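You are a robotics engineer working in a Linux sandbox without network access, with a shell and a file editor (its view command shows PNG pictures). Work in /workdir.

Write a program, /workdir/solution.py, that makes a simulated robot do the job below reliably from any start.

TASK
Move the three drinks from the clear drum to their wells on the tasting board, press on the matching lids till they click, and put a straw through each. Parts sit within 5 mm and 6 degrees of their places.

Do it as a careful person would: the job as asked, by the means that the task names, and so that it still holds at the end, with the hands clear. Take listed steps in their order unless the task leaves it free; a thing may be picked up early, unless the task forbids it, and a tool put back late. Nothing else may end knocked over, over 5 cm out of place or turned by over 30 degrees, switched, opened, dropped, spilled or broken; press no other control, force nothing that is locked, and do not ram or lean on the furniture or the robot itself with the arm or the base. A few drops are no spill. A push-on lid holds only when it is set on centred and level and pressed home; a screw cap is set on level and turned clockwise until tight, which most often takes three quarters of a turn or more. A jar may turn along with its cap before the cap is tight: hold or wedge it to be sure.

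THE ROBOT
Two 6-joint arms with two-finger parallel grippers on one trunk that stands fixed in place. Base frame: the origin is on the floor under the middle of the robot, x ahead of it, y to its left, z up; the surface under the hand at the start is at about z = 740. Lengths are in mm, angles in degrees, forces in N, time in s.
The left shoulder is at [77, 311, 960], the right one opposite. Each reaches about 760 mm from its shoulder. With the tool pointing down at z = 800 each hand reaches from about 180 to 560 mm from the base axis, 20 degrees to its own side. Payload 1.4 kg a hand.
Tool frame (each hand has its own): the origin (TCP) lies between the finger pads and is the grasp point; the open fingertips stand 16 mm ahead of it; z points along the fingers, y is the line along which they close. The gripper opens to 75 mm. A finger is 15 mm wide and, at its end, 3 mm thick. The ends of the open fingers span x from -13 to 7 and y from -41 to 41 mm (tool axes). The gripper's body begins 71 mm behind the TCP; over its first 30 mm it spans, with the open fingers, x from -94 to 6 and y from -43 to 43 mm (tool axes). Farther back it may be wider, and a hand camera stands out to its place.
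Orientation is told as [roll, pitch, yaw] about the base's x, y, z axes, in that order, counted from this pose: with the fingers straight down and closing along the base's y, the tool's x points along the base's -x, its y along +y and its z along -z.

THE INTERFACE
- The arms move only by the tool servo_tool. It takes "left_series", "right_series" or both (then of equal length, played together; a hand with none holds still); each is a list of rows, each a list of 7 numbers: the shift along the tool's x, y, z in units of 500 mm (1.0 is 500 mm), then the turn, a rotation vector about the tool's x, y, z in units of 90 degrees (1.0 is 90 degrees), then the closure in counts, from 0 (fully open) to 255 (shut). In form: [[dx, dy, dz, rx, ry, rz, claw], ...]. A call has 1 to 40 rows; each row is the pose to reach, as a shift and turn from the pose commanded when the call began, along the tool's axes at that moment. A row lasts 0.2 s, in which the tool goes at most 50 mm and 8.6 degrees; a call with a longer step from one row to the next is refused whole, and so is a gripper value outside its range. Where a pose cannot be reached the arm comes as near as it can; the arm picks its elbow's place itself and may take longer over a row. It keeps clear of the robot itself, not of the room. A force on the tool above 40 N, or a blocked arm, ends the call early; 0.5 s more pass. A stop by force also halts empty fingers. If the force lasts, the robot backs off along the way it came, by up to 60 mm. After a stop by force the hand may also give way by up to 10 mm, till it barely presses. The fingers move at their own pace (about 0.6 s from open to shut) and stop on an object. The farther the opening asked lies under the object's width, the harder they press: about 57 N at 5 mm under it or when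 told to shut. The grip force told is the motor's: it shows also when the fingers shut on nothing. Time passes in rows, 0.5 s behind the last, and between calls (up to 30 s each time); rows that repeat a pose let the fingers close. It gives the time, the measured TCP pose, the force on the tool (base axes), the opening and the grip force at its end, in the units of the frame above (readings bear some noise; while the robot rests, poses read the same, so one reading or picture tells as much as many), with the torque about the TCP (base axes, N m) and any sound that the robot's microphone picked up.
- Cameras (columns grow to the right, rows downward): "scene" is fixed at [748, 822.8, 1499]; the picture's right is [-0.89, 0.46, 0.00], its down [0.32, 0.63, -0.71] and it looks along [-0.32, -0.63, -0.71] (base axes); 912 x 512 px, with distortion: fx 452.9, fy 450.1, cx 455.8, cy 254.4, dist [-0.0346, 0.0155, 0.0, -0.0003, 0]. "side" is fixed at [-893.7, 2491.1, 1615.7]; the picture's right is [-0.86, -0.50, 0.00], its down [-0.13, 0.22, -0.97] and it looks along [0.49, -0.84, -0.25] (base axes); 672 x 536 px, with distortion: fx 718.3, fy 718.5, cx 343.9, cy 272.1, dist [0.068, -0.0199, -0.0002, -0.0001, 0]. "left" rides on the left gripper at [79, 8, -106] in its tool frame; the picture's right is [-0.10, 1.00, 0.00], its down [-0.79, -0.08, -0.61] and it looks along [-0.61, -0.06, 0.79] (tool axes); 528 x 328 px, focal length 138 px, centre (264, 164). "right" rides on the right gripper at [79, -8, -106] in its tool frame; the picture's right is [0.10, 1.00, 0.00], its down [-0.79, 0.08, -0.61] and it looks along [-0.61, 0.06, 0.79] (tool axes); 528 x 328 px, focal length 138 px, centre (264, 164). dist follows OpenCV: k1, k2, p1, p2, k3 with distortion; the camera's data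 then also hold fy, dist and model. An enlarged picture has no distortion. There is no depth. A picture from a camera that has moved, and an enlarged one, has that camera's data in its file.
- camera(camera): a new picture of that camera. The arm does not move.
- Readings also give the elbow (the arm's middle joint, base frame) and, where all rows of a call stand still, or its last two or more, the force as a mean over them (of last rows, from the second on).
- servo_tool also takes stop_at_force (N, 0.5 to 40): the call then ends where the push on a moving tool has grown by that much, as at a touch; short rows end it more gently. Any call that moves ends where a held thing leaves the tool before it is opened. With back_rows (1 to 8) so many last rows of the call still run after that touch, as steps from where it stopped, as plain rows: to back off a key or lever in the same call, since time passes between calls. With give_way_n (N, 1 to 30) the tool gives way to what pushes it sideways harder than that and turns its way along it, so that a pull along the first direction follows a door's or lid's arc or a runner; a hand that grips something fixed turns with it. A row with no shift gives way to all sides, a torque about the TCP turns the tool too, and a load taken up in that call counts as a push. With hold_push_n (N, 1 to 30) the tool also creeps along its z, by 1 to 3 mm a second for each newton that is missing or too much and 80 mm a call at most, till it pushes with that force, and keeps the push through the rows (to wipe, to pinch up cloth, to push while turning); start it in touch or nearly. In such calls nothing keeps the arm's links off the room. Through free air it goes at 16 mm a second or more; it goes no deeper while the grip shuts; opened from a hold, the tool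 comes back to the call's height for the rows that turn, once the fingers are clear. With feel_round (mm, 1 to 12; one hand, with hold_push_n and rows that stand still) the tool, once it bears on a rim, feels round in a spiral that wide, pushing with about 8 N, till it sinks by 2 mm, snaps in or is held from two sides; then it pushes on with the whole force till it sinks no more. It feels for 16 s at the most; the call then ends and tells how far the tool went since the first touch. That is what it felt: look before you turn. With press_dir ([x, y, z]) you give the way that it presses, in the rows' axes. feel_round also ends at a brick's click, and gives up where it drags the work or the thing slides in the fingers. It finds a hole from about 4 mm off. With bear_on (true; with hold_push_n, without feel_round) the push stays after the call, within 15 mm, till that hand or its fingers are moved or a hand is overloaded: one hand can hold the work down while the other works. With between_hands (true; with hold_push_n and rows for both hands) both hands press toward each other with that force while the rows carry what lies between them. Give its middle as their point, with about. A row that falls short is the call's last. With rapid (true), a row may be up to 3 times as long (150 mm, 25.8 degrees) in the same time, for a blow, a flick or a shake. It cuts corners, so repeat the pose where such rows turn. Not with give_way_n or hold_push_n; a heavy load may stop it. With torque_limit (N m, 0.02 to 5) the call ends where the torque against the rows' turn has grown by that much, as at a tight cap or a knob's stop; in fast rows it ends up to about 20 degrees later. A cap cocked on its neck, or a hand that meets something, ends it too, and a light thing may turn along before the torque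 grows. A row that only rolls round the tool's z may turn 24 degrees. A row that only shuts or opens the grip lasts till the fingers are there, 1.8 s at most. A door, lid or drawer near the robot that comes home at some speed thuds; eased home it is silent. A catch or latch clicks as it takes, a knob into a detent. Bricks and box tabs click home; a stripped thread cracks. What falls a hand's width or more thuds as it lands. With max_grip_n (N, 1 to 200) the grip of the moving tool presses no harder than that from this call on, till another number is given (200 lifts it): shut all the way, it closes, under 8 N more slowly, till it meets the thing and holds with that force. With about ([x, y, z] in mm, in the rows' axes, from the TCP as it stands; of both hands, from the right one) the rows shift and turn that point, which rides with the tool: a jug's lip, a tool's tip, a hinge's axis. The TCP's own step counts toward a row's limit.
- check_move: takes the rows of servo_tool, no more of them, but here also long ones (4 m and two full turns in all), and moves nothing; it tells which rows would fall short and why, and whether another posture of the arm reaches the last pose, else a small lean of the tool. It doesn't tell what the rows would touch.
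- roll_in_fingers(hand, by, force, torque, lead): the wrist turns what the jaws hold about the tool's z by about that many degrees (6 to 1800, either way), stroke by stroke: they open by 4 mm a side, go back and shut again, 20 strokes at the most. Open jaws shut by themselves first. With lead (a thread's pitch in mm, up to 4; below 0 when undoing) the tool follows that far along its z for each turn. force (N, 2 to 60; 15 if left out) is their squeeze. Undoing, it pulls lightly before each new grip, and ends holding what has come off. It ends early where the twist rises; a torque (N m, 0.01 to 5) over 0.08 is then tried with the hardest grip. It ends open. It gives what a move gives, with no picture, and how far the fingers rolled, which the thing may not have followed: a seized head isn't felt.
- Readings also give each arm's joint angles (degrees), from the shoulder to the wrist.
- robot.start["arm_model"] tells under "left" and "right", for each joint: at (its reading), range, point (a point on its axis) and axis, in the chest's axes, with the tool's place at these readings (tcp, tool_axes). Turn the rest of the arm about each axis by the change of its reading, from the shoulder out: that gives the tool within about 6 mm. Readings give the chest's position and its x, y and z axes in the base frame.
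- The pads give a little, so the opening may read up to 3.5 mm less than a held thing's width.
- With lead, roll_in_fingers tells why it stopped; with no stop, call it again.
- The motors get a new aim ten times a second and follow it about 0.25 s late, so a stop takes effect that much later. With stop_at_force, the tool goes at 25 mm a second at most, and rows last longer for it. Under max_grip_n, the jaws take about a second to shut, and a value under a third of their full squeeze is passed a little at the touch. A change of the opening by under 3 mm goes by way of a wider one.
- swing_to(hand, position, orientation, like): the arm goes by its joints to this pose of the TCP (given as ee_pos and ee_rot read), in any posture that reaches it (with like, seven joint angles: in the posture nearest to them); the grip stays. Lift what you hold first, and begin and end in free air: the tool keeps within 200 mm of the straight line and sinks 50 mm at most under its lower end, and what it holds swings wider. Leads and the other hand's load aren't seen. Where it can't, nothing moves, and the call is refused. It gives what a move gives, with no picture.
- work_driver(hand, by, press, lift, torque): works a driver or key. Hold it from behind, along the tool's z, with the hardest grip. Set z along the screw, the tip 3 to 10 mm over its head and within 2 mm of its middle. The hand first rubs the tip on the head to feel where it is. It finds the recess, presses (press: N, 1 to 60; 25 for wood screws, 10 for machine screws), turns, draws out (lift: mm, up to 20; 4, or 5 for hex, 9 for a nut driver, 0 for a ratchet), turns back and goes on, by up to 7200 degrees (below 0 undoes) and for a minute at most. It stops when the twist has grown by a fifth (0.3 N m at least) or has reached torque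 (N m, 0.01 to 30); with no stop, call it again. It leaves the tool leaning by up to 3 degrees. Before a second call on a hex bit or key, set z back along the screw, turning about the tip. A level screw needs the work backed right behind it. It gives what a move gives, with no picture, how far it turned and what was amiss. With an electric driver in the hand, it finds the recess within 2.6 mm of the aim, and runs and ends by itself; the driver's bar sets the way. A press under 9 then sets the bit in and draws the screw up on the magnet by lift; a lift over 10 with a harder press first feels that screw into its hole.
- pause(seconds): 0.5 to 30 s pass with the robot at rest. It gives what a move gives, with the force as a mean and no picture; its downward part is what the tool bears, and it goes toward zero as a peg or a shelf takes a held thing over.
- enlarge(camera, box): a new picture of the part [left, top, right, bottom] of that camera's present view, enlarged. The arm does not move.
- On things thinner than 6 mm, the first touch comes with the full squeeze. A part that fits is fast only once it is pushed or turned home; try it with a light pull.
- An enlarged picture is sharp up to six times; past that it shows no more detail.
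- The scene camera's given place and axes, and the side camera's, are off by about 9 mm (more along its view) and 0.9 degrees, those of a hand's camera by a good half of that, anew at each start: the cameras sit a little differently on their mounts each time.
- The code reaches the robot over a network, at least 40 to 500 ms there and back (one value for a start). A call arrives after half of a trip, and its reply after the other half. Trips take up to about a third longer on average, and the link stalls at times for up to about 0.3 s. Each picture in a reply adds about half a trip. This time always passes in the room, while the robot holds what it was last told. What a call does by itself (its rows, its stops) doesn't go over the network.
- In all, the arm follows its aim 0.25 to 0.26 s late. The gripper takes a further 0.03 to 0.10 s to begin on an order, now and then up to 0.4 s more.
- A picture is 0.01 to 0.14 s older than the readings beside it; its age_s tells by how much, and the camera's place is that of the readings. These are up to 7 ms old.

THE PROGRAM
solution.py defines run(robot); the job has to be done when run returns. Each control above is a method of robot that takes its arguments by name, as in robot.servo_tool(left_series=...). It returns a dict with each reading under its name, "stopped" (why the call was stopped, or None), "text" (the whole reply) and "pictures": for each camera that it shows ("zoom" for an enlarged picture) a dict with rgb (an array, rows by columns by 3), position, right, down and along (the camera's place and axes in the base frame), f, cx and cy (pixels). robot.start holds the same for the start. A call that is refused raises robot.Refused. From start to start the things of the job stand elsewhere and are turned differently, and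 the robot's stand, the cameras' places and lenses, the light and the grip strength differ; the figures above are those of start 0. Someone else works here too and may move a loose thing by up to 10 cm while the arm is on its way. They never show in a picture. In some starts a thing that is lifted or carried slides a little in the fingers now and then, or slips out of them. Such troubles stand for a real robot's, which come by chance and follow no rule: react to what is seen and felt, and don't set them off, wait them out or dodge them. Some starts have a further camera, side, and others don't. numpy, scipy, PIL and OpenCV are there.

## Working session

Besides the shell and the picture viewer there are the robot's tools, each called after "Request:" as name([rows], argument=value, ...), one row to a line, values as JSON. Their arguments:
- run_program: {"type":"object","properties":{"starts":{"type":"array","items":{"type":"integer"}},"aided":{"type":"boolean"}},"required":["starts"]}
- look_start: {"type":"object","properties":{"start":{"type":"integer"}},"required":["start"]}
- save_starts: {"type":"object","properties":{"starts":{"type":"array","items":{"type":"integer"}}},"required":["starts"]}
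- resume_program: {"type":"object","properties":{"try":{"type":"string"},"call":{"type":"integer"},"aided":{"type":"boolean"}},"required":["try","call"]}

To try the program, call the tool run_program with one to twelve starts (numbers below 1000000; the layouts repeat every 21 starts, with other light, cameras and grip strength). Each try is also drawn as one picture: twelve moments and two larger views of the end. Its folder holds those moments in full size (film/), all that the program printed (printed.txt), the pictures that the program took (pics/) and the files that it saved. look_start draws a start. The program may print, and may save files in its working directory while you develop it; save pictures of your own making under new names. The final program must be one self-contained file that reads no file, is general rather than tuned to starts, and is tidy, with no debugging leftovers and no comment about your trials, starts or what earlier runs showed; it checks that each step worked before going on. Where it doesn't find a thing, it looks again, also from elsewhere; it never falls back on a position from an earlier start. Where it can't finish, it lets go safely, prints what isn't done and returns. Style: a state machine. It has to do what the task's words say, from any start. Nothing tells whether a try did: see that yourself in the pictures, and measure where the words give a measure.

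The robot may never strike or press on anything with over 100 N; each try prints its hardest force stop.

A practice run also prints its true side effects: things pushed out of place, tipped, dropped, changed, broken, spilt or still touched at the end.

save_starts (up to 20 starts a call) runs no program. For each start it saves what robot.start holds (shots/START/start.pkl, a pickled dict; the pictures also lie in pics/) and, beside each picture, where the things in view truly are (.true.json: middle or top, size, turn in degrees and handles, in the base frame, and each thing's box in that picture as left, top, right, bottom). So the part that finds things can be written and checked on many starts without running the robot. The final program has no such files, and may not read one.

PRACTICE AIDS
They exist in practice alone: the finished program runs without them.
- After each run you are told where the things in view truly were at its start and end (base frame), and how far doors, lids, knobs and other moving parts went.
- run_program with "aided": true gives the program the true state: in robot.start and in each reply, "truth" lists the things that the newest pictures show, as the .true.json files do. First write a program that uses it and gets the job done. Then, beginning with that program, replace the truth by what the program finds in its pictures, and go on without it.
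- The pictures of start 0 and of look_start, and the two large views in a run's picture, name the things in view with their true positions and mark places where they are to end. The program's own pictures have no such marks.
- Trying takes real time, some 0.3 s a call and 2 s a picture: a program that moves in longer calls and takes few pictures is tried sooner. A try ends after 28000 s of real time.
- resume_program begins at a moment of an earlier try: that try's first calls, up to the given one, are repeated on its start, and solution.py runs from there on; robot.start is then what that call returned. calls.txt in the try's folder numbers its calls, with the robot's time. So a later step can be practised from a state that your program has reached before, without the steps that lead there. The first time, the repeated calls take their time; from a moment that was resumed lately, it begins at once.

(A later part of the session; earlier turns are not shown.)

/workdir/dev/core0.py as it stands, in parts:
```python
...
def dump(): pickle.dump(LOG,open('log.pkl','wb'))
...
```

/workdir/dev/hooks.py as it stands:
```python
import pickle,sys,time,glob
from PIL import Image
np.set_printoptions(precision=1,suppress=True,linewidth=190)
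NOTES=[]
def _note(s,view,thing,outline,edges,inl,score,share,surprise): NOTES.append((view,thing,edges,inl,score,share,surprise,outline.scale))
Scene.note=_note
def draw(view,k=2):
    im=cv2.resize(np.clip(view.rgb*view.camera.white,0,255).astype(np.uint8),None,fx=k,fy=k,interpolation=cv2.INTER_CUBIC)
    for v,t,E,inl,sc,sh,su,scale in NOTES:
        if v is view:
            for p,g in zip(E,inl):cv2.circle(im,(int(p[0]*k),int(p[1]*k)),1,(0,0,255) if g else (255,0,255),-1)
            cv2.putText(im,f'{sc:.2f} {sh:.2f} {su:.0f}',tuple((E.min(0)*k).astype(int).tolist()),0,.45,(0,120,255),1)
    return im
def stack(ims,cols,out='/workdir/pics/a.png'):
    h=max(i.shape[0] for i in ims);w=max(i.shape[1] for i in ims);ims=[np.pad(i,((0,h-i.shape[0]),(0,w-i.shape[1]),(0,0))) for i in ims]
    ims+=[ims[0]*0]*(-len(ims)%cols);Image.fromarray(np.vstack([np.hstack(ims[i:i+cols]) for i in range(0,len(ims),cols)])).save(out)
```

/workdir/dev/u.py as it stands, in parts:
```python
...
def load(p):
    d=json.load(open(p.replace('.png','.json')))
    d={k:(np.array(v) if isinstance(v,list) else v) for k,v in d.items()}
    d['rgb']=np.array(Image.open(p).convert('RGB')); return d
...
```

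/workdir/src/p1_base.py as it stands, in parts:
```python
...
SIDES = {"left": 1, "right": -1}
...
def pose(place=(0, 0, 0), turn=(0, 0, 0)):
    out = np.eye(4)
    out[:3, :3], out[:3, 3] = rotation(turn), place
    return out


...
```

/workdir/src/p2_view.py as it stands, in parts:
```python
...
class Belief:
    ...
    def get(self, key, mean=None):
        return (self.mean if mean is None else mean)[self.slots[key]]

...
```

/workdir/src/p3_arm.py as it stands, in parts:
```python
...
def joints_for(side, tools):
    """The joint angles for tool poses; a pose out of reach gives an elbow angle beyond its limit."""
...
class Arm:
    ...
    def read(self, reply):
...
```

```bash
cd /workdir && sed -n '175,290p' runs/014_start4/trace.txt | cut -c1-230
```

```text
  133 look left: board True 0.82 0.97 3 n159 err[-4.2  4.6  0.4] tilt 0.4/0 | lime cup True 0.53 0.73 0 n73 err[-2.5  2.  -1.8] tilt 1.0/4 
  134 press 3 part-target [ 3.2 -2.2 -1.1] lean 1.0 F [0.6, -0.9, -2.0] w 54.6
  135 look left: board True 0.82 0.97 1 n160 err[-4.1  4.6  0.4] tilt 0.4/0 | lime cup True 0.53 0.75 0 n73 err[-2.4  1.9 -1.7] tilt 1.2/4 
LET_GO call 135 t 206.3 
  136 grip 75.0 part-target [ 3.5 -3.  -0.9] lean 1.3 F [0.2, 0.0, -0.6] w 74.6
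  137 glide  grip-part [ 2.1 -3.5 52. ] F [-0.1, 0.8, -0.4] w 74.6
CHECK call 137 t 211.1 
  138 look left: board True 0.82 0.94 0 n149 err[-4.4  4.4  0.4] tilt 0.4/0 | lime cup True 0.56 0.78 1 n90 err[-4.5  3.3 -0.8] tilt 0.2/0 
  139 look scene: board True 0.83 0.90 0 n232 err[-4.2  4.4  0.4] tilt 0.4/0 | lime cup True 0.53 0.73 2 n41 err[-4.6  3.1 -0.8] tilt 0.8/0 
CHECK lime cup [ 1.   0.4 -1.1] 0.8
CHOOSE call 139 t 211.1 
REACH call 139 t 211.1 red lid->red left tilt 42.0 yaws -38 -7 cost 5.6 final True
  140 grip 50.0 grip-part [-38.  297.7 114.6] F [-1.6, -0.3, -1.9] w 49.7
  141 travel left [ 464.4 -200.   775.4] grip-part [-4.6  8.  11.5] w 49.7
  143 look left:  (4 ok)
  143 look scene: orange cup False 0.20 0.26 5 n90 (6 ok)
   peak orange cup [507.2 132.7 740. ] 0 0.2
     seen [None, False]
   peak orange cup [503.2  92.7 740. ] 0 0.1
GRASP call 143 t 219.2 
  144 look left: red lid True 1.00 1.00 3 n114 err[-0.7  2.6 -0.1] tilt 0.1/0 
  145 glide  grip-part [ 1.5 -0.6 19.2] F [-3.8, 5.1, -1.0] w 49.7
  146 look left: red lid True 1.00 0.98 8 n116 err[-0.9  2.7 -0.1] tilt 0.1/0 
  147 nudge  grip-part [ 0.3  1.1 14.4] F [1.2, -2.3, 0.2] w 49.7
  148 look left: red lid True 1.00 1.00 1 n116 err[-0.8  2.6 -0.1] tilt 0.1/0 
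  149 look left: red lid True 1.00 1.00 0 n116 err[-0.8  2.7 -0.1] tilt 0.1/0 
  150 nudge  grip-part [0.2 0.6 5.4] F [6.2, -8.4, -0.2] w 49.7
  151 look left: red lid True 0.98 0.99 35 n112 err[-0.6  2.6 -0.1] tilt 0.1/0 
  152 nudge  grip-part [-0.2 -0.8  3.4] F [-1.8, 2.1, -0.6] w 49.7
  153 look left: red lid False 1.00 0.98 50 n109 err[-0.6  2.6 -0.1] tilt 0.1/0 
  154 nudge  grip-part [ 0.5 -0.7  3.6] F [1.9, -2.3, -1.0] w 49.7
  155 look left: red lid True 0.99 0.99 22 n109 err[-0.9  2.6 -0.1] tilt 0.1/0 
  156 nudge  grip-part [ 1.5 -2.5  2.3] F [0.1, -0.2, -1.2] w 49.7
  157 look left: red lid True 0.99 0.99 5 n109 err[-1.   2.5 -0.1] tilt 0.1/0 
  158 nudge  grip-part [ 2.9 -3.7  7. ] F [-6.4, 7.3, 0.4] w 49.7
  159 grip 0 grip-part [ 4.  -4.8  8.1] F [8.1, -11.0, 0.6] w 30.4
  160 glide  part-target [ -16.5 -462.8  -66.9] lean 0.7 F [5.9, -7.3, -1.5] w 30.4
BRING call 160 t 242.0 
  161 look left: red lid True 1.00 0.99 1 n103 err[-0.6  1.2  0.5] tilt 0.5/1 
  162 travel left [485.3 251.7 891.4] part-target [-0.2 -0.3 31.4] lean 1.1 w 30.4
  164 look left: orange cup False 0.30 0.13 21 n90 (4 ok)
  164 look scene: cola cup False 0.35 0.49 0 n55 (4 ok)
   peak orange cup [503.2 116.7 740. ] 0 0.5
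     seen [False, None]
   peak orange cup [535.2 100.7 740. ] 0 0.1
LINE_UP call 164 t 250.2 
  165 look scene: cola cup True 0.48 0.62 1 n55 err[-5.7  4.2 -0.1] tilt 0.2/0 | red lid True 0.95 0.86 0 n44 err[-6.5  5.1 -0.1] tilt 1.4/1 
  166 look left: cola cup True 0.57 0.76 2 n90 err[-5.6  4.4 -0.2] tilt 0.2/0 | red lid True 0.90 0.89 2 n99 err[-6.5  5.1  0.2] tilt 1.0/1 
  167 nudge  part-target [-0.8 -0.1 10.6] lean 1.0 F [-2.7, 0.0, -2.2] w 30.4
  168 look left: cola cup True 0.62 0.66 3 n56 err[-5.6  4.5 -0.2] tilt 0.1/0 | red lid True 0.98 0.97 0 n100 err[-6.6  4.8  0.2] tilt 0.9/1 
  169 nudge  part-target [ 0.8 -0.8 11.5] lean 0.5 F [-1.0, -0.4, -0.7] w 30.4
  170 look left: cola cup True 0.60 0.59 3 n59 err[-5.6  4.3 -0.2] tilt 0.1/0 | red lid True 0.93 0.93 0 n100 err[-6.6  3.9  0.4] tilt 0.5/1 
SET_DOWN call 170 t 257.0 
  171 nudge  part-target [ 5.4 -0.6  2.1] lean 0.5 F [-3.0, -0.6, 0.6] w 30.4
  172 look left: cola cup False 0.84 0.74 49 n50 err[-8.6  5.3 -1.2] tilt 0.1/3 | red lid True 0.90 0.79 5 n63 err[-6.1  4.7 -0.4] tilt 0.6/4 
  173 press 6 part-target [ 5.1 -0.3  2.2] lean 0.6 F [-2.9, 0.5, -0.9] w 30.4
  174 look left: cola cup False 0.75 0.73 47 n51 err[-8.6  5.3 -1.2] tilt 0.1/3 | red lid True 0.94 0.80 1 n65 err[-6.4  4.9 -0.1] tilt 0.7/4 
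   TEXT 175 heard: snap
  175 press 18 part-target [ 1.3 -0.7  0.4] lean 1.6 F [-2.4, 0.3, 0.6] w 30.4
  176 look left: cola cup True 0.77 0.87 16 n46 err[-7.1  5.1 -0.2] tilt 0.1/1 | red lid True 0.80 0.92 11 n100 err[-8.1  5.  -0.5] tilt 1.2/1 
LET_GO call 176 t 266.6 
  177 grip 50.0 part-target [-0.1 -0.4 -0.1] lean 1.2 F [-1.0, -0.2, -0.7] w 50.4
  178 glide  grip-part [ 6.6 -1.2 36.1] F [0.4, -0.4, -1.8] w 50.4
CHECK call 178 t 271.1 
  179 look left: cola cup True 0.82 0.81 1 n43 err[-6.1  4.1 -0.2] tilt 0.1/0 | red lid True 0.82 0.79 0 n109 err[-6.6  4.2 -0.3] tilt 1.1/0 
  180 look scene: cola cup True 0.59 0.86 3 n35 err[-5.7  3.9 -0.2] tilt 0.1/0 | red lid False 0.60 0.49 0 n57 err[-6.4  4.1 -0.2] tilt 1.1/0 
CHECK red lid [-0.6  0.2 -0. ] 1.1
CHOOSE call 180 t 271.1 
REACH call 180 t 271.1 orange lid->orange right tilt 36.0 yaws 13 50 cost 1.9 final True
  181 travel left [ 239.1  290.  1054.5]  w 50.4
  182 grip 50.0 grip-part [-142.3  -62.5  290.9] F [-0.6, 2.3, -0.2] w 49.9
  183 travel right [ 375.4 -231.1  794. ] grip-part [ 0.1 -1.4 29.7] w 49.9
  185 look right: board False 0.28 0.36 4 n172 (5 ok)
  185 look scene: orange cup False 0.20 0.29 7 n90 (5 ok)
   peak orange cup [507.2 132.7 740. ] 0 0.2
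     seen [False, False]
   peak orange cup [499.2  92.7 740. ] 0 0.1
GRASP call 185 t 283.2 
  186 look right: orange lid True 1.00 0.96 4 n108 err[-1.7  1.7 -0.1] tilt 0.1/0 
  187 glide  grip-part [-0.6  1.1 17.3] F [0.1, -1.0, 0.3] w 49.9
  188 look right: orange lid True 0.98 0.96 1 n114 err[-1.8  1.8 -0.1] tilt 0.1/0 
  189 look right: orange lid True 0.97 0.96 0 n114 err[-1.8  1.8 -0.1] tilt 0.1/0 
  190 nudge  grip-part [-1.   0.1  5. ] F [-1.0, -0.3, 0.4] w 49.9
  191 look right: orange lid True 0.89 0.97 2 n105 err[-1.8  1.7 -0.1] tilt 0.1/0 
  192 nudge  grip-part [0.2 0.3 0.5] F [0.1, -0.2, 1.9] w 49.9
  193 look right: orange lid True 0.84 0.97 10 n103 err[-2.6  0.8 -0.1] tilt 0.1/0 
  194 grip 0 grip-part [-1.2  0.5  1.1] F [-0.8, -0.7, -0.5] w 31.7
  195 glide  part-target [ -78.7 -397.   -60.1] lean 0.4 F [-0.1, -0.4, -0.8] w 31.7
BRING call 195 t 298.2 
  196 look right: orange lid True 0.76 0.87 0 n90 err[-2.9  1.8  1.4] tilt 0.8/0 
  197 travel right [458.1 162.8 880.1] part-target [ 2.8 -1.6 25.6] lean 0.5 w 31.7
  199 look right: orange cup False (3 ok)
  199 look scene: orange cup False 0.13 0.29 3 n52 (3 ok)
   peak orange cup [507.2 140.7 740. ] 0 0.1
LINE_UP call 199 t 305.3 
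  200 look scene: orange cup False 0.20 0.19 17 n52 err[-13.8  14.7  -4.7] tilt 0.0/34 | orange lid True 0.59 0.60 1 n57 err[-5.4  4.  -0.3] tilt 1.2/1 
  201 look right: orange cup False err[-13.8  14.7  -4.7] tilt 0.0/34 | orange lid True 0.75 0.97 1 n90 err[-5.3  4.1  0. ] tilt 1.3/1 
  202 nudge  part-target [ 3.2  2.9 14.6] lean 0.4 F [-0.3, -0.3, -0.5] w 31.7
  203 look right: orange cup False err[-13.8  14.7  -4.7] tilt 0.0/34 | orange lid True 0.74 0.94 0 n90 err[-5.5  3.7 -0.1] tilt 0.2/0 
  204 nudge  part-target [ 0.8  0.6 13.5] lean 0.9 F [-6.6, -7.5, -3.3] w 31.7
  205 look right: orange cup False err[-13.8  14.7  -4.7] tilt 0.0/34 | orange lid True 0.72 0.98 0 n90 err[-5.8  3.4 -1.2] tilt 0.9/1 
  206 nudge  part-target [ 2.8  1.7 13.8] lean 0.6 F [-5.2, -3.9, -0.8] w 31.7
  207 look right: orange cup False err[-13.8  14.7  -4.7] tilt 0.0/34 | orange lid True 0.72 0.98 0 n90 err[-4.9  3.4 -0.9] tilt 0.6/1 
  208 nudge  part-target [ 0.3  0.  13.3] lean 1.1 F [-5.7, -6.9, -2.1] w 31.7
  209 look right: orange cup False err[-13.8  14.7  -4.7] tilt 0.0/34 | orange lid True 0.70 0.92 0 n90 err[-5.3  2.9 -0.4] tilt 1.1/1 
SET_DOWN call 209 t 316.0 
  210 nudge  part-target [ 4.7  3.9 12.2] lean 0.3 F [5.9, 7.4, 7.9] w 31.7
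  211 look right: orange cup False err[-14.8  13.7  -4.7] tilt 0.0/34 | orange lid True 0.72 0.94 1 n90 err[-4.9  4.7 -0.5] tilt 0.4/1 
  212 press 6 part-target [ 3.8  2.6 14.4] lean 0.4 F [-7.7, -9.2, -2.6] w 31.7
  213 look right: orange cup False err[-14.8  14.7  -4.7] tilt 0.0/34 | orange lid True 0.73 0.93 1 n90 err[-5.9  3.4 -2.3] tilt 0.5/1 
  214 press 18 part-target [ 3.8  1.4 14.4] lean 0.9 F [-6.0, -7.4, -1.7] w 31.7
  215 look right: orange cup False err[-14.8  14.7  -4.7] tilt 0.0/34 | orange lid True 0.74 0.94 0 n90 err[-5.9  4.3 -1.3] tilt 0.9/1 
  216 press 24 part-target [ 3.3 -1.  12.6] lean 1.6 F [2.4, 3.7, 2.9] w 31.7
  217 look right: orange cup False err[-14.8  14.7  -4.7] tilt 0.0/34 | orange lid True 0.73 0.98 0 n90 err[-5.4  3.9 -0. ] tilt 1.7/2 
   TEXT 218 stops so far: 1 / stopped in row 12 (right hand): the arm was blocked; the commanded pose is now the measured one
PRINT set_down: the right arm stopped: stopped in row 12 (right hand): the arm was blocked; the commanded pose is now the measured one
```

```bash
cd /workdir && ls runs/014_start4 runs/014_start4/film; tail -32 runs/014_start5/trace.txt | cut -c1-230
```

```text
runs/014_start4:
calls.txt
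film
film.png
pics
printed.txt
rec.pkl
solution.py
trace.txt

runs/014_start4/film:
00_0s.png
01_20s.png
02_54s.png
03_77s.png
04_96s.png
05_116s.png
06_147s.png
07_176s.png
08_211s.png
09_250s.png
10_298s.png
11_334s.png
  150 look right: red lid True 1.00 0.99 0 n115 err[ 0.6 -2.2 -0. ] tilt 0.0/0 
  151 nudge  grip-part [-0.7 -0.2  3.2] F [-0.6, 0.8, -1.4] w 50.0
  152 look right: red lid True 1.00 0.99 1 n105 err[ 0.7 -2.3 -0. ] tilt 0.0/0 
  153 nudge  grip-part [-0.8  0.3  0.6] F [-2.3, 0.3, 0.4] w 50.0
  154 look right: red lid True 1.00 1.00 0 n103 err[ 0.7 -2.2 -0. ] tilt 0.0/0 
  155 grip 0 grip-part [-0.7  0.   0.7] F [0.3, 0.7, 0.1] w 31.5
  156 glide  part-target [ -50.7 -473.9  -59.1] lean 0.2 F [1.3, 0.0, -0.5] w 31.5
BRING call 156 t 239.2 
  157 look right: red lid True 0.99 0.99 0 n89 err[ 0.6 -0.9  0.1] tilt 0.4/0 
  158 travel right [515.3 106.1 872.4] part-target [ 1.4  1.8 19.1] lean 0.1 w 31.5
  160 look right:  (3 ok)
  160 look scene:  (6 ok)
LINE_UP call 160 t 247.7 
  161 look scene: cola cup True 0.70 0.78 1 n55 err[-4.6  2.9  0.2] tilt 0.1/0 | red lid True 0.99 0.97 1 n65 err[-3.8  3.  -0.8] tilt 0.7/0 
  162 look right: cola cup True 0.57 0.68 1 n69 err[-4.6  3.   0.2] tilt 0.1/0 | red lid True 0.85 0.88 4 n89 err[-3.8  3.2 -0.3] tilt 0.5/0 
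  163 nudge  part-target [ 1.2  1.4 13.8] lean 1.0 F [-1.5, -0.7, -0.6] w 31.5
  164 look right: cola cup True 0.58 0.60 0 n60 err[-4.6  2.9  0.2] tilt 0.1/0 | red lid True 0.90 0.94 1 n90 err[-4.4  2.4  0.1] tilt 0.9/1 
  165 nudge  part-target [ 1.3  1.  13.8] lean 0.9 F [-2.6, -2.8, -0.9] w 31.5
  166 look right: cola cup True 0.60 0.59 2 n59 err[-4.5  2.8  0.1] tilt 0.1/0 | red lid True 0.91 0.93 0 n89 err[-4.4  2.1  0.1] tilt 0.9/1 
  167 nudge  part-target [-0.   1.2  9.6] lean 1.3 F [-2.8, -1.5, -0.6] w 31.5
  168 look right: cola cup True 0.61 0.69 4 n54 err[-4.5  3.   0.1] tilt 0.1/0 | red lid True 0.92 0.96 0 n89 err[-4.4  2.6  0.7] tilt 1.4/2 
SET_DOWN call 168 t 256.3 
  169 nudge  part-target [2.2 3.1 4. ] lean 1.0 F [-1.9, -1.9, 1.0] w 31.5
  170 look right: cola cup True 0.71 0.71 5 n51 err[-4.6  3.1  0.1] tilt 0.1/0 | red lid True 0.84 0.96 0 n55 err[-4.9  2.9  0.5] tilt 1.1/2 
  171 press 6 part-target [2.8 2.8 4.6] lean 1.1 F [-3.9, -3.3, 0.2] w 31.5
  172 look right: cola cup True 0.69 0.73 2 n51 err[-4.5  3.2  0.1] tilt 0.1/0 | red lid True 0.86 0.97 0 n61 err[-5.   2.8  0.7] tilt 1.1/2 
  173 press 18 part-target [3.5 2.1 3.7] lean 1.0 F [6.9, 6.0, 2.3] w 31.3
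  174 look right: cola cup True 0.75 0.76 10 n49 err[-4.2  3.1  0.1] tilt 0.2/1 | red lid True 0.76 0.57 6 n58 err[-4.9  2.4  0.3] tilt 1.1/6 
  175 press 24 part-target [2.6 2.6 3.2] lean 1.1 F [10.3, 8.2, 3.2] w 31.3
  176 look right: cola cup True 0.75 0.71 1 n49 err[-4.2  3.1  0.1] tilt 0.2/1 | red lid False 0.81 0.53 1 n59 err[-5.7  1.7  0.3] tilt 1.0/6 
   TEXT 177 stops so far: 1 / stopped in row 9 (right hand): the arm was blocked; the commanded pose is now the measured one
PRINT set_down: the right arm stopped: stopped in row 9 (right hand): the arm was blocked; the commanded pose is now the measured one
```

View /workdir/runs/014_start4/film.png

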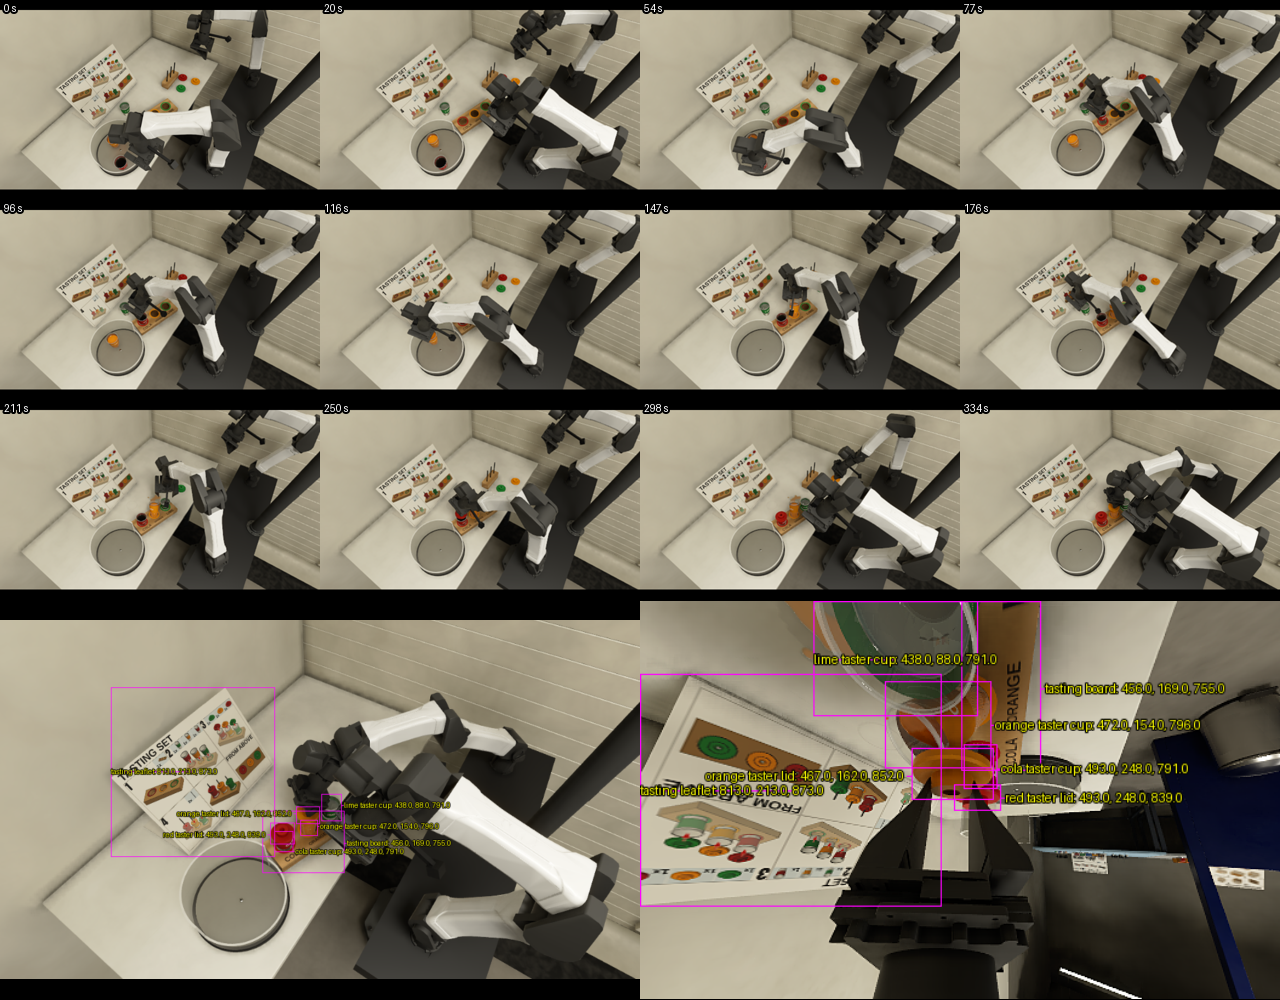

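```bash
cd /workdir && sed -n '24,176p' runs/014_start4/trace.txt | cut -c1-200
```

```text
   peak orange cup [534. 440. 740.] 0 3.2
     seen [True, True, True, True, None, True, True]
CHOOSE call 15 t 23.8 
REACH call 15 t 23.8 cola cup->red left tilt 24.0 yaws 30 6 cost 0.2 final True
  16 travel left [417.1 504.4 879.9] grip-part [-1.7 -0.1 47. ] w 74.9
  18 look left:  (4 ok)
  18 look scene: cola cup False 0.52 0.54 2 n35 (6 ok)
GRASP call 18 t 43.1 
  19 look left: cola cup True 0.88 0.91 0 n90 err[-8.3  8.1  0.1] tilt 0.0/0 
  20 glide  grip-part [ 0.8  0.5 32.5] F [-0.2, -0.4, -0.5] w 74.9
  21 look left: cola cup True 0.87 0.90 2 n90 err[-8.4  8.2  0.1] tilt 0.0/0 
  22 nudge  grip-part [ 0.6 -0.3 28.9] F [0.0, -1.1, -0.6] w 74.9
  23 look left: cola cup True 0.84 0.90 1 n90 err[-8.3  8.1  0.1] tilt 0.0/0 
  24 look left: cola cup True 0.85 0.90 0 n90 err[-8.4  8.1  0.2] tilt 0.0/0 
  25 glide  grip-part [ 0.4 -0.1  2.4] F [0.6, 0.2, -0.1] w 74.9
  26 look left: cola cup True 0.75 0.88 1 n90 err[-8.3  8.1  0.2] tilt 0.0/0 
  27 nudge  grip-part [ 0.5 -0.8  1.4] F [-1.1, -0.9, 1.6] w 74.9
  28 look left: cola cup True 0.79 0.88 6 n90 err[-8.2  7.9  0.2] tilt 0.0/0 
  29 nudge  grip-part [ 0.4 -1.1 -1. ] F [0.5, 0.1, -0.2] w 74.9
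  30 look left: cola cup True 0.74 0.87 5 n90 err[-8.   7.8  0.2] tilt 0.0/0 
  31 nudge  grip-part [-0.2 -0.6 -1. ] F [0.9, 0.9, -0.4] w 74.9
  32 look left: cola cup True 0.75 0.89 3 n90 err[-7.8  7.7  0.2] tilt 0.0/0 
  33 grip 0 grip-part [-0.3 -0.4 -1.3] F [0.1, 0.8, -0.4] w 54.9
  34 glide  part-target [-65.1 255.4  49.6] lean 0.1 F [0.2, 0.3, -1.7] w 54.6
BRING call 34 t 64.3 
  35 look left: cola cup True 0.86 0.81 4 n72 err[-5.4  9.2 -1.4] tilt 3.8/0 
  36 travel left [483.9 247.2 872.3] part-target [ 0.1 -2.1 44.5] lean 0.3 w 54.6
  38 look left:  (3 ok)
  38 look scene: orange lid False 0.19 0.22 0 n81 (5 ok)
   peak orange lid [ 364.1 -226.5  740. ] 0 0.0
LINE_UP call 38 t 70.4 
  39 look scene: board True 0.83 0.86 2 n214 err[-3.6  7.5  0.3] tilt 0.2/0 | cola cup True 0.73 0.79 6 n47 err[-3.5  5.8 -2.5] tilt 3.9/4 
  40 look left: board True 0.87 0.93 1 n299 err[-3.8  7.5  0.2] tilt 0.2/0 | cola cup True 0.80 0.68 7 n71 err[-4.2  6.9 -0.6] tilt 3.9/4 
  41 nudge  part-target [ 2.8 -0.7 28.8] lean 2.7 F [0.9, 0.3, -1.0] w 54.6
  42 look left: board True 0.87 0.95 7 n298 err[-3.9  7.3  0.2] tilt 0.2/0 | cola cup True 0.86 0.72 2 n71 err[-4.5  7.6 -0.7] tilt 2.5/5 
  43 nudge  part-target [ 3.9 -0.7 30.2] lean 2.3 F [1.1, 0.4, -1.0] w 54.6
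  44 look left: board True 0.87 0.94 1 n296 err[-3.9  7.2  0.2] tilt 0.2/0 | cola cup True 0.85 0.74 2 n72 err[-3.7  7.3 -1.1] tilt 2.0/5 
  45 nudge  part-target [-0.1  0.  29.1] lean 2.8 F [-0.7, -0.5, -2.1] w 54.6
  46 look left: board True 0.87 0.95 0 n296 err[-3.9  7.3  0.2] tilt 0.2/0 | cola cup True 0.82 0.82 1 n72 err[-3.4  7.7 -1.1] tilt 2.5/5 
SET_DOWN call 46 t 79.4 
  47 nudge  part-target [ 1.4 -0.2 15.9] lean 3.1 F [-4.1, 0.3, -1.8] w 54.6
  48 look left: board True 0.87 0.93 1 n283 err[-4.   7.4  0.2] tilt 0.2/0 | cola cup True 0.75 0.78 0 n72 err[-3.6  8.1 -1.3] tilt 2.8/6 
  49 glide  part-target [-0.5  0.5 -0.1] lean 0.1 F [1.0, -0.9, -0.9] w 54.6
  50 look left: board True 0.86 0.97 3 n273 err[-4.   7.3  0.2] tilt 0.2/0 | cola cup True 0.68 0.68 10 n72 err[-4.2  7.8 -1.2] tilt 0.4/3 
  51 nudge  part-target [ 1.  -0.1 -0.8] lean 0.5 F [-1.4, 1.0, 0.1] w 54.6
  52 look left: board True 0.86 0.95 1 n273 err[-4.1  7.3  0.2] tilt 0.2/0 | cola cup True 0.68 0.73 1 n71 err[-3.8  7.5 -1.5] tilt 0.7/3 
  53 press 3 part-target [ 1.3 -0.1 -0.6] lean 0.6 F [-1.5, 0.9, -1.2] w 54.6
  54 look left: board True 0.86 0.93 1 n270 err[-4.1  7.4  0.2] tilt 0.2/0 | cola cup True 0.67 0.77 1 n71 err[-3.7  7.5 -1.5] tilt 0.9/3 
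LET_GO call 54 t 90.5 
  55 grip 75.0 part-target [ 1.9 -0.  -0.4] lean 0.9 F [-0.2, 0.6, -1.3] w 74.6
  56 glide  grip-part [-3.5 -1.3 43.1] F [1.7, -0.8, -1.0] w 74.6
CHECK call 56 t 95.3 
  57 look left: board True 0.87 0.95 1 n290 err[-4.7  6.5  0.2] tilt 0.2/0 | cola cup True 0.74 0.80 1 n90 err[-5.5  7.2 -1. ] tilt 0.2/0 
  58 look scene: board True 0.83 0.88 1 n201 err[-4.5  6.5  0.2] tilt 0.2/0 | cola cup True 0.54 0.70 2 n57 err[-5.8  7.  -0.7] tilt 0.7/0 
CHECK cola cup [ 0.   0.9 -0.8] 0.7
CHOOSE call 58 t 95.3 
REACH call 58 t 95.3 orange cup->orange left tilt 24.0 yaws 16 -57 cost 0.5 final True
  59 travel left [527.1 437.2 873.9] grip-part [-2.5 -1.  41.2] w 74.6
  61 look left:  (4 ok)
  61 look scene: board False 0.30 0.31 1 n45 (5 ok)
GRASP call 61 t 101.6 
  62 look left: orange cup True 0.59 0.91 1 n90 err[-6.3  7.4 -0.2] tilt 0.0/0 
  63 glide  grip-part [ 0.1  0.1 32.2] F [0.6, -0.5, 0.4] w 74.6
  64 look left: orange cup True 0.54 0.91 6 n90 err[-6.4  7.5 -0.2] tilt 0.0/0 
  65 look left: orange cup True 0.57 0.90 0 n90 err[-6.4  7.5 -0.2] tilt 0.0/0 
  66 glide  grip-part [ 0.8 -0.6  2.3] F [0.3, -0.5, -0.4] w 74.6
  67 look left: orange cup True 0.48 0.89 1 n90 err[-6.4  7.5 -0.2] tilt 0.0/0 
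  68 nudge  grip-part [0.1 0.  0. ] F [2.3, 1.0, -0.7] w 74.6
  69 look left: orange cup True 0.48 0.90 5 n90 err[-6.5  7.7 -0.2] tilt 0.0/0 
  70 grip 0 grip-part [ 0.3 -0.2  0.2] F [2.6, 1.7, 0.5] w 54.9
  71 glide  part-target [ 70.6 270.4  47.4] lean 0.2 F [-0.1, -0.3, -1.8] w 54.6
BRING call 71 t 116.5 
  72 look left: orange cup True 0.57 0.83 5 n72 err[-3.8  8.7 -1.3] tilt 4.2/0 
  73 travel left [458.7 169.3 876.4] part-target [ 1.4  0.5 47. ] lean 0.6 w 54.6
  75 look left:  (6 ok)
  75 look scene:  (3 ok)
LINE_UP call 75 t 123.8 
  76 look scene: board True 0.90 0.90 2 n241 err[-4.2  6.2  0.4] tilt 0.3/0 | orange cup True 0.48 0.71 3 n28 err[-3.   5.8 -2.7] tilt 2.7/5 
  77 look left: board True 0.85 0.98 0 n233 err[-4.3  6.2  0.4] tilt 0.3/0 | orange cup True 0.41 0.72 14 n74 err[-3.4  4.6 -2. ] tilt 0.8/5 
  78 nudge  part-target [ 1.9 -0.9 30.1] lean 0.6 F [-0.3, 0.6, -0.5] w 54.6
  79 look left: board True 0.82 0.97 2 n221 err[-4.3  6.2  0.3] tilt 0.3/0 | orange cup True 0.37 0.71 1 n73 err[-3.6  3.7 -1.8] tilt 0.8/4 
  80 nudge  part-target [ 0.8  1.  28.8] lean 0.8 F [0.7, -0.8, -1.8] w 54.6
  81 look left: board True 0.82 0.97 1 n221 err[-4.2  6.2  0.3] tilt 0.3/0 | orange cup True 0.34 0.78 1 n72 err[-3.4  3.6 -2.4] tilt 0.8/5 
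SET_DOWN call 81 t 130.8 
  82 nudge  part-target [ 0.3 -2.2 16.7] lean 1.5 F [-2.1, 0.4, 0.2] w 54.6
  83 look left: board True 0.82 0.97 2 n209 err[-4.2  6.3  0.3] tilt 0.3/0 | orange cup True 0.32 0.75 3 n72 err[-3.4  3.  -2.9] tilt 1.5/6 
  84 glide  part-target [ 12.2 -19.5   7.4] lean 3.4 F [1.6, -4.4, 2.4] w 54.1
  85 look left: board True 0.74 0.92 11 n203 err[-4.3  6.5  0.3] tilt 0.3/0 | orange cup False 0.25 0.14 0 n72 err[ 2.2 -7.5 -6.4] tilt 3.5/19 
  86 nudge  part-target [ 11.  -16.6   6.6] lean 2.7 F [-4.7, -1.5, 0.7] w 54.1
  87 look left: board False 0.68 0.93 119 n193 err[-4.3  1.5  0.3] tilt 0.3/0 | orange cup False 0.25 0.10 1 n72 err[ 1.3 -6.9 -7.1] tilt 2.7/19 
  88 press 3 part-target [ 10.8 -18.5   7.2] lean 3.0 F [-4.6, 0.4, -0.7] w 54.1
  89 look left: board True 0.68 0.93 37 n197 err[-4.3  2.2  0.4] tilt 0.3/0 | orange cup False 0.24 0.12 2 n72 err[  1.3 -10.6  -6.6] tilt 3.0/19 
LET_GO call 89 t 142.4 
  90 grip 75.0 part-target [ 11.3 -21.5   7.3] lean 3.0 F [0.1, 0.1, 0.1] w 74.9
  91 glide  grip-part [  5.8 -18.1  52.9] F [2.5, 0.3, 0.7] w 74.9
CHECK call 91 t 147.3 
  92 look left: board True 0.83 0.95 2 n183 err[-4.3  2.2  0.4] tilt 0.3/0 | orange cup False 0.31 0.29 15 n90 err[-12.8  15.7  -4.7] tilt 0.0/33 
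  93 look scene: board True 0.84 0.88 38 n251 err[-4.2  3.9  0.3] tilt 0.3/0 | orange cup False 0.36 0.42 19 n43 err[-12.8  15.7  -4.7] tilt 0.0/33 
CHECK orange cup [-0.1 -1.7  0. ] 0.0
CHOOSE call 93 t 147.3 
REACH call 93 t 147.3 lime cup->green left tilt 24.0 yaws -6 -55 cost 0.4 final True
  94 travel left [613.1 246.4 858.4] grip-part [-3.7  1.1 39.2] w 74.9
  96 look left:  (1 ok)
  96 look scene: cola cup False 0.58 0.39 24 n90 | orange cup False 0.17 0.37 4 n46 (6 ok)
   peak cola cup [537.9 233.8 740. ] 0 0.1
   peak orange cup [515.2 140.7 740. ] 0 0.2
     seen [False, None]
   peak orange cup [499.2 108.7 740. ] 0 0.0
GRASP call 96 t 153.3 
  97 look left: lime cup True 0.82 0.91 2 n90 err[-4.8  6.9  0.2] tilt 0.0/0 
  98 glide  grip-part [-3.7  1.8 20.5] F [-3.2, 0.5, -1.9] w 74.9
  99 look left: lime cup True 0.74 0.89 1 n90 err[-4.8  6.9  0.2] tilt 0.0/0 
  100 nudge  grip-part [-1.5 -0.6 27.3] F [-3.0, 1.2, -1.2] w 74.9
  101 look left: lime cup True 0.76 0.91 2 n90 err[-4.8  6.9  0.2] tilt 0.0/0 
  102 nudge  grip-part [ 2.1 -0.1 29.5] F [6.9, -0.9, 1.0] w 74.9
  103 look left: lime cup True 0.81 0.91 4 n90 err[-4.6  6.9  0.2] tilt 0.0/0 
  104 nudge  grip-part [-1.   0.5 32. ] F [0.3, 0.3, -0.8] w 74.9
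  105 look left: lime cup True 0.81 0.93 2 n90 err[-4.6  7.   0.2] tilt 0.0/0 
  106 look left: lime cup True 0.79 0.93 0 n90 err[-4.6  7.   0.2] tilt 0.0/0 
  107 glide  grip-part [ 2.8 -0.6  2.5] F [2.8, -0.5, 0.2] w 74.9
  108 look left: lime cup True 0.65 0.90 2 n90 err[-4.7  6.9  0.2] tilt 0.0/0 
  109 nudge  grip-part [-1.2  0.9 -4. ] F [-2.6, 0.6, -1.5] w 74.9
  110 look left: lime cup True 0.62 0.86 3 n90 err[-4.7  7.1  0.2] tilt 0.0/0 
  111 nudge  grip-part [ 2.3 -0.4  2. ] F [4.9, 0.6, 0.1] w 74.9
  112 look left: lime cup True 0.65 0.88 3 n90 err[-4.6  7.   0.2] tilt 0.0/0 
  113 nudge  grip-part [ 3.6 -0.2  5.7] F [-8.7, 0.1, -2.3] w 74.9
  114 look left: lime cup False 0.69 0.92 189 n90 err[-4.6  7.   0.2] tilt 0.0/0 
  115 nudge  grip-part [-0.   0.9  1.7] F [3.4, 0.2, -0.7] w 74.9
  116 grip 0 grip-part [0.1 1.  2. ] F [2.0, -0.7, -0.8] w 54.9
  117 glide  part-target [191.7 153.9  44.3] lean 1.2 F [-4.1, 0.9, -2.4] w 54.6
BRING call 117 t 181.3 
  118 look left: lime cup True 0.69 0.75 5 n71 err[ 0.3  6.1 -1.3] tilt 5.8/1 
  119 travel left [435.3  88.3 885.6] part-target [ 6.6 -4.3 54.2] lean 1.8 w 54.6
  121 look left: orange cup False 0.19 0.19 10 n90 (4 ok)
  121 look scene: orange cup False 0.20 0.22 4 n90 (2 ok)
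   peak orange cup [507.2 136.7 740. ] 0 0.3
     seen [False, False]
   peak orange cup [499.2  92.7 740. ] 0 0.1
LINE_UP call 121 t 188.2 
  122 look scene: board True 0.84 0.94 1 n241 err[-4.2  4.1  0.4] tilt 0.4/0 | lime cup None err[-2.9  1.5 -2. ] tilt 1.9/4 
  123 look left: board True 0.83 0.94 1 n155 err[-4.2  4.3  0.4] tilt 0.4/0 | lime cup True 0.68 0.82 0 n73 err[-2.8  1.4 -2.1] tilt 2.0/4 
  124 nudge  part-target [ 1.   0.  30.1] lean 0.9 F [-3.5, 1.2, -2.4] w 54.6
  125 look left: board True 0.81 0.96 2 n158 err[-4.2  4.3  0.4] tilt 0.4/0 | lime cup True 0.68 0.88 0 n72 err[-3.   1.8 -2.9] tilt 0.7/6 
  126 nudge  part-target [-0.2  0.7 25.7] lean 1.1 F [-0.2, -0.7, -2.6] w 54.6
  127 look left: board True 0.82 0.96 6 n158 err[-4.   4.5  0.4] tilt 0.4/0 | lime cup True 0.66 0.85 0 n73 err[-3.1  1.5 -3. ] tilt 1.1/6 
SET_DOWN call 127 t 195.0 
  128 nudge  part-target [ 0.8 -1.1 16.6] lean 1.4 F [-1.5, 0.4, -1.4] w 54.6
  129 look left: board True 0.82 0.98 1 n154 err[-4.1  4.5  0.4] tilt 0.4/0 | lime cup True 0.62 0.82 0 n74 err[-2.3  2.4 -2.6] tilt 1.4/6 
  130 glide  part-target [ 2.5 -1.7 -1.2] lean 0.5 F [-1.1, 1.4, -2.9] w 54.6
  131 look left: board True 0.82 0.97 3 n160 err[-4.1  4.4  0.4] tilt 0.4/0 | lime cup True 0.51 0.68 5 n74 err[-2.6  1.8 -2.1] tilt 0.7/4 
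  132 nudge  part-target [ 2.9 -1.5 -1.4] lean 0.8 F [-2.4, 0.6, -2.3] w 54.6
  133 look left: board True 0.82 0.97 3 n159 err[-4.2  4.6  0.4] tilt 0.4/0 | lime cup True 0.53 0.73 0 n73 err[-2.5  2.  -1.8] tilt 1.0/4 
  134 press 3 part-target [ 3.2 -2.2 -1.1] lean 1.0 F [0.6, -0.9, -2.0] w 54.6
```

```bash
cd /workdir && ls runs; head -c 600 dev/e3.py; echo; echo ----; cat dev/e4.py | head -40; echo ---; cat dev/u.py; cat dev/s2.py
```

```text
003_start20
004_start20
005_start11
005_start9
006_start20
007_start14
008_start11
008_start30
008_start39
009_start2
009_start5
010_start13
010_start2
010_start4
011_start13
011_start2
012_start0
012_start1
012_start11
012_start15
012_start17
012_start3
012_start4
012_start9
013_start12
014_start0
014_start1
014_start10
014_start2
014_start4
014_start5
014_start6
014_start7
014_start8
014_start9
def run(robot):
    A={n:Arm(robot,n) for n in('left','right')};L=A['left'];R=A['right']
    pickle.dump({k:v for k,v in robot.start.items()},open('start.pkl','wb'))
    R.go([250,-330,1000],attitude(0))
    L.go([280,330,1000],attitude(0))
    box=lambda c,s:[np.array(c)+np.array(s)*[a,b,d] for a in(-1,1) for b in(-1,1) for d in(-1,1)]
    for cam in('side','scene'):
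        L.zoom_on(box([297,285,783],[30,30,43]),cam,5,'cup')
        L.zoom_on(box([370,-13,750],[33,33,10]),cam,5,'lid')
        L.zoom_on(box([440,450,800],[120,120,70]),cam,5,'drum')
        L.zoom_on(box([480,-130,810],[30,70
----
def run(robot):
    A={n:Arm(robot,n) for n in('left','right')};L=A['right'];K=Kin(robot.start,'right')
    pickle.dump({k:v for k,v in robot.start.items()},open('start.pkl','wb'))
    L.claw=255
    L.go([400,-340,950],attitude(0))
    L.go([400,-340,830],attitude(0),hold=2)
    q0=K.ik(L.cp,L.cR,L.q[JI])
    for j in range(6):
        for d in [1,2,3,2.5,2,1.5,1,.5,0,-.5,-1,-1.5,-2,-3,-2,-1,0]:
            q=q0.copy();q[j]+=d;p,R,_=K.fk(q);L.go(p,R,hold=2);LOG[-1]['tag']=('sweep',j,d)
    for z in list(range(780,690,-8))+list(range(700,800,16)):
        L.go([400,-340,z],attitude(0),hold=2);LOG[-1]['tag']=('press',z,0)
        if L.r['stopped']:break
    dump()
---
import json, pickle, numpy as np, cv2
from PIL import Image
from scipy.spatial.transform import Rotation as Rot
np.set_printoptions(precision=2,suppress=True,linewidth=170)
def load(p):
    d=json.load(open(p.replace('.png','.json')))
    d={k:(np.array(v) if isinstance(v,list) else v) for k,v in d.items()}
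    d['rgb']=np.array(Image.open(p).convert('RGB')); return d
def truth(s):
    T={}
    for c in ['scene','left','right','side']:
        try: t=json.load(open(f'/workdir/shots/{s}/pics/000_{c}.true.json'))
        except Exception: continue
        for x in t['things']: T[(x['name'],tuple(x['centre']))]=x
    return list(T.values())
import glob
exec(''.join(open(f).read() for f in sorted(glob.glob('/workdir/src/p[1-4]*.py')))+open('/workdir/dev/hooks.py').read())
sys.path.insert(0,'/workdir/dev');import u
OUT=[]
Scene.note_peak=lambda s,t,p,turn,v:OUT.append(f'{v:.1f}')
Scene.note_seen=lambda s,t,seen:OUT.append(''.join({True:'+',False:'-',None:'.'}[x] for x in seen))
for s in map(int,sys.argv[1:]):
    st,LOG=pickle.load(open(f'/workdir/runs/012_start{s}/log.pkl','rb'))
    class R:
        start=st
        def __getattr__(s,k): return lambda **kw:LOG.pop(0)[2]
    S=Scene(R());V=[S.view(c,picture=st['pictures'][c.name]) for c in S.cameras.values()];cal=[]
    def go(a):
        while LOG and LOG[0][0]=='servo_tool' and a.name+'_series' in LOG[0][1]: a.read(LOG.pop(0)[2])
    for a in S.arms: go(a);V.append(S.view(S.cameras[a]));cal.append(S.calibrate(a))
    V.insert(0,S.view(S.overhead,grid((150,850),(-550,650),(740,900))))
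    for a in S.arms: go(a);V.append(S.view(S.cameras[a]));cal.append(S.calibrate(a));go(a)
    print(s,cal,[S.belief.get(c)[:3] for c in S.cameras.values()]);T={t['name'].replace('taster ','').replace('tasting ',''):t for t in u.truth(s)};rep=[]
    for t in S.things[:-3]:
        OUT.clear();ok=S.discover(t,V);rep.append((t,ok,' '.join(OUT)))
    print('   ',' | '.join(f"{t.name} {o} "+('LOST' if not ok else str(S.where(t)[:3,3]-(np.r_[T[t.name]['centre'][:2],T[t.name]['foot_top_z'][0]] if t.name in T else 0))) for t,ok,o in rep))
stack([draw(v,1.5 if v.camera.arm else .87) for v in V[:1]+V[2:]],2)
```

```bash
cd /workdir && cat > dev/d1.py <<'E'
import glob,pickle,sys
exec(''.join(open(f).read() for f in sorted(glob.glob('/workdir/src/p[1-3]*.py'))))
def told(r,n):
    roll,pitch,yaw=r[n+'_ee_rot'];t=pose(r[n+'_ee_pos'],(0,0,yaw))
    for turn in((0,pitch,0),(roll,0,0),(0,180,0)):t=t@pose(turn=turn)
    return t
def calls(d):
    st,R=pickle.load(open(d+'/rec.pkl','rb'));cmd={n:told(st,n) for n in SIDES};q={n:joints_for(SIDES[n],cmd[n]) for n in SIDES};out=[];t0=0
    for i,(k,kw,r) in enumerate(R):
        if k!='servo_tool':continue
        for n,s in SIDES.items():
            if n+'_series' in kw:
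                P=np.array([cmd[n]@pose(np.array(x[:3])*500,np.array(x[3:6])*90) for x in kw[n+'_series']])
                q1=joints_for(s,told(r,n))
                out.append(dict(run=d,i=i+1,arm=n,aim0=joints_for(s,cmd[n]),aims=joints_for(s,P),q0=q[n],q1=q1,F=r[n+'_wrist_force'],M=r[n+'_moment'],w=r[n+'_grip_width'],g=r[n+'_finger_force'],stop=r['stopped'],t=r['t'],ja=r.get(n+'_joint angles'),grip='max_grip_n' in kw))
                q[n]=q1;cmd[n]=told(r,n) if r['stopped'] else P[-1]
    return out
if __name__=='__main__':
    D=[c for p in sys.argv[2:] for d in sorted(glob.glob(f'/workdir/runs/{p}*')) for c in calls(d)]
    pickle.dump(D,open(sys.argv[1],'wb'));print(len(D))
E
OMP_NUM_THREADS=1 python3 dev/d1.py /tmp/D14.pkl 014 013
cat > dev/d2.py <<'E'
import pickle,numpy as np
np.set_printoptions(precision=2,suppress=True,linewidth=220,floatmode='fixed',sign=' ')
D=pickle.load(open('/tmp/D14.pkl','rb'))
for c in D:
    if c['run'].endswith('014_start4') and (93<c['i']<118 or 140<c['i']<161):
        A=c['aims'];print(c['i'],len(A),'q',c['q1'][1:4],'dq',(c['q1']-c['q0'])[:4],'lead',(A[-2]-c['q1'])[:4],'rest',(A[-1]-c['q1'])[:4],c['F'])
E
python3 dev/d2.py
```

```text
1334
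94 20 q [ 57.91  45.95  49.43] dq [ 13.10  31.02 -47.57  11.81] lead [ 0.57 -2.50 -0.03 -0.97] rest [ 0.04 -0.07 -1.20  0.44] [-5.8, 0.4, -1.9]
98 6 q [ 59.04  48.07  46.49] dq [-0.00  1.13  2.12 -2.94] lead [-0.60  1.67 -0.43 -0.85] rest [-0.07 -0.78 -1.37  0.50] [-3.2, 0.5, -1.9]
100 5 q [ 58.52  47.63  46.54] dq [-0.03 -0.52 -0.44  0.05] lead [ 0.01 -2.89 -0.29 -1.56] rest [ 0.01 -0.63 -0.29 -0.28] [-3.0, 1.2, -1.2]
102 5 q [ 58.67  47.06  46.17] dq [ 0.01  0.16 -0.57 -0.37] lead [-0.02 -3.01 -0.16 -1.47] rest [-0.02 -0.64 -0.16  0.11] [6.9, -0.9, 1.0]
104 5 q [ 58.34  46.92  47.13] dq [ 0.04 -0.33 -0.14  0.96] lead [-0.05 -2.77 -0.59  1.09] rest [-0.05 -0.20 -0.59 -0.47] [0.3, 0.3, -0.8]
107 8 q [ 59.95  50.76  41.28] dq [-0.16  1.60  3.84 -5.85] lead [-0.51  1.63  1.13 -1.88] rest [ 0.07 -0.90  0.40 -0.45] [2.8, -0.5, 0.2]
109 5 q [ 60.69  50.50  42.30] dq [ 0.08  0.74 -0.26  1.01] lead [-0.08  1.37 -0.19  0.98] rest [-0.08 -1.02 -0.19 -0.54] [-2.6, 0.6, -1.5]
111 5 q [ 60.40  49.84  42.34] dq [-0.03 -0.29 -0.66  0.04] lead [ 0.04 -2.98  0.22 -0.32] rest [ 0.04 -0.73  0.22 -0.32] [4.9, 0.6, 0.1]
113 5 q [ 60.18  49.49  42.41] dq [ 0.02 -0.22 -0.35  0.07] lead [-0.01 -0.36 -0.10  1.56] rest [-0.01 -0.36 -0.10  0.13] [-8.7, 0.1, -2.3]
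115 5 q [ 60.80  48.94  43.63] dq [ 0.12  0.62 -0.54  1.22] lead [-0.12  1.61  0.10  0.87] rest [-0.12 -0.68  0.10 -0.76] [3.4, 0.2, -0.7]
116 8 q [ 60.82  48.83  43.72] dq [ 0.01  0.02 -0.11  0.09] lead [-0.01 -0.62 -0.34 -0.33] rest [-0.01 -0.62 -0.34 -0.33] [2.0, -0.7, -0.8]
117 10 q [ 60.20  38.35  53.63] dq [ -0.07  -0.62 -10.49   9.91] lead [ 0.07  1.40 -0.69  0.69] rest [ 0.07 -0.87  0.33 -0.77] [-4.1, 0.9, -2.4]
141 21 q [ 75.18  35.77  26.57] dq [-23.30  47.19 -55.83 -11.72] lead [-0.50  1.21  0.10 -1.76] rest [ 0.04 -1.20 -0.92 -0.40] [5.6, -9.9, -1.8]
145 6 q [ 73.76  38.08  22.28] dq [-0.03 -1.42  2.31 -4.29] lead [-0.55 -2.27 -0.13 -0.90] rest [-0.01 -0.10 -1.03  0.55] [-3.8, 5.1, -1.0]
147 5 q [ 74.70  36.81  23.83] dq [ 0.01  0.93 -1.27  1.55] lead [ 0.00  1.12  0.61  0.16] rest [ 0.00 -0.97  0.61 -1.11] [1.2, -2.3, 0.2]
150 5 q [ 75.61  37.03  22.62] dq [ 0.07  0.91  0.22 -1.21] lead [-0.06  1.73 -0.88 -1.33] rest [-0.06 -0.21 -0.88 -0.35] [6.2, -8.4, -0.2]
152 5 q [ 75.65  37.32  21.78] dq [-0.07  0.04  0.29 -0.84] lead [ 0.08  2.03 -0.95 -1.26] rest [ 0.08  0.03 -0.95 -0.25] [-1.8, 2.1, -0.6]
154 5 q [ 75.75  37.14  21.83] dq [-0.01  0.09 -0.18  0.04] lead [ 0.02  2.17 -0.48 -0.32] rest [ 0.02 -0.07 -0.48 -0.32] [1.9, -2.3, -1.0]
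156 5 q [ 76.35  36.65  21.48] dq [-0.05  0.60 -0.49 -0.35] lead [ 0.07  1.89 -0.18  0.07] rest [ 0.07 -0.40 -0.18  0.07] [0.1, -0.2, -1.2]
158 5 q [ 76.06  36.41  21.57] dq [-0.00 -0.29 -0.24  0.09] lead [ 0.02  0.03 -0.43  1.48] rest [ 0.02  0.03 -0.43  0.48] [-6.4, 7.3, 0.4]
159 8 q [ 76.45  35.49  21.88] dq [ 0.04  0.39 -0.93  0.31] lead [-0.02 -0.65  0.26 -0.21] rest [-0.02 -0.65  0.26 -0.21] [8.1, -11.0, 0.6]
160 8 q [ 75.28  32.40  26.98] dq [-0.07 -1.17 -3.09  5.10] lead [ 0.09 -3.35 -1.24  1.13] rest [ 0.09 -1.11 -0.47 -0.25] [5.9, -7.3, -1.5]
```

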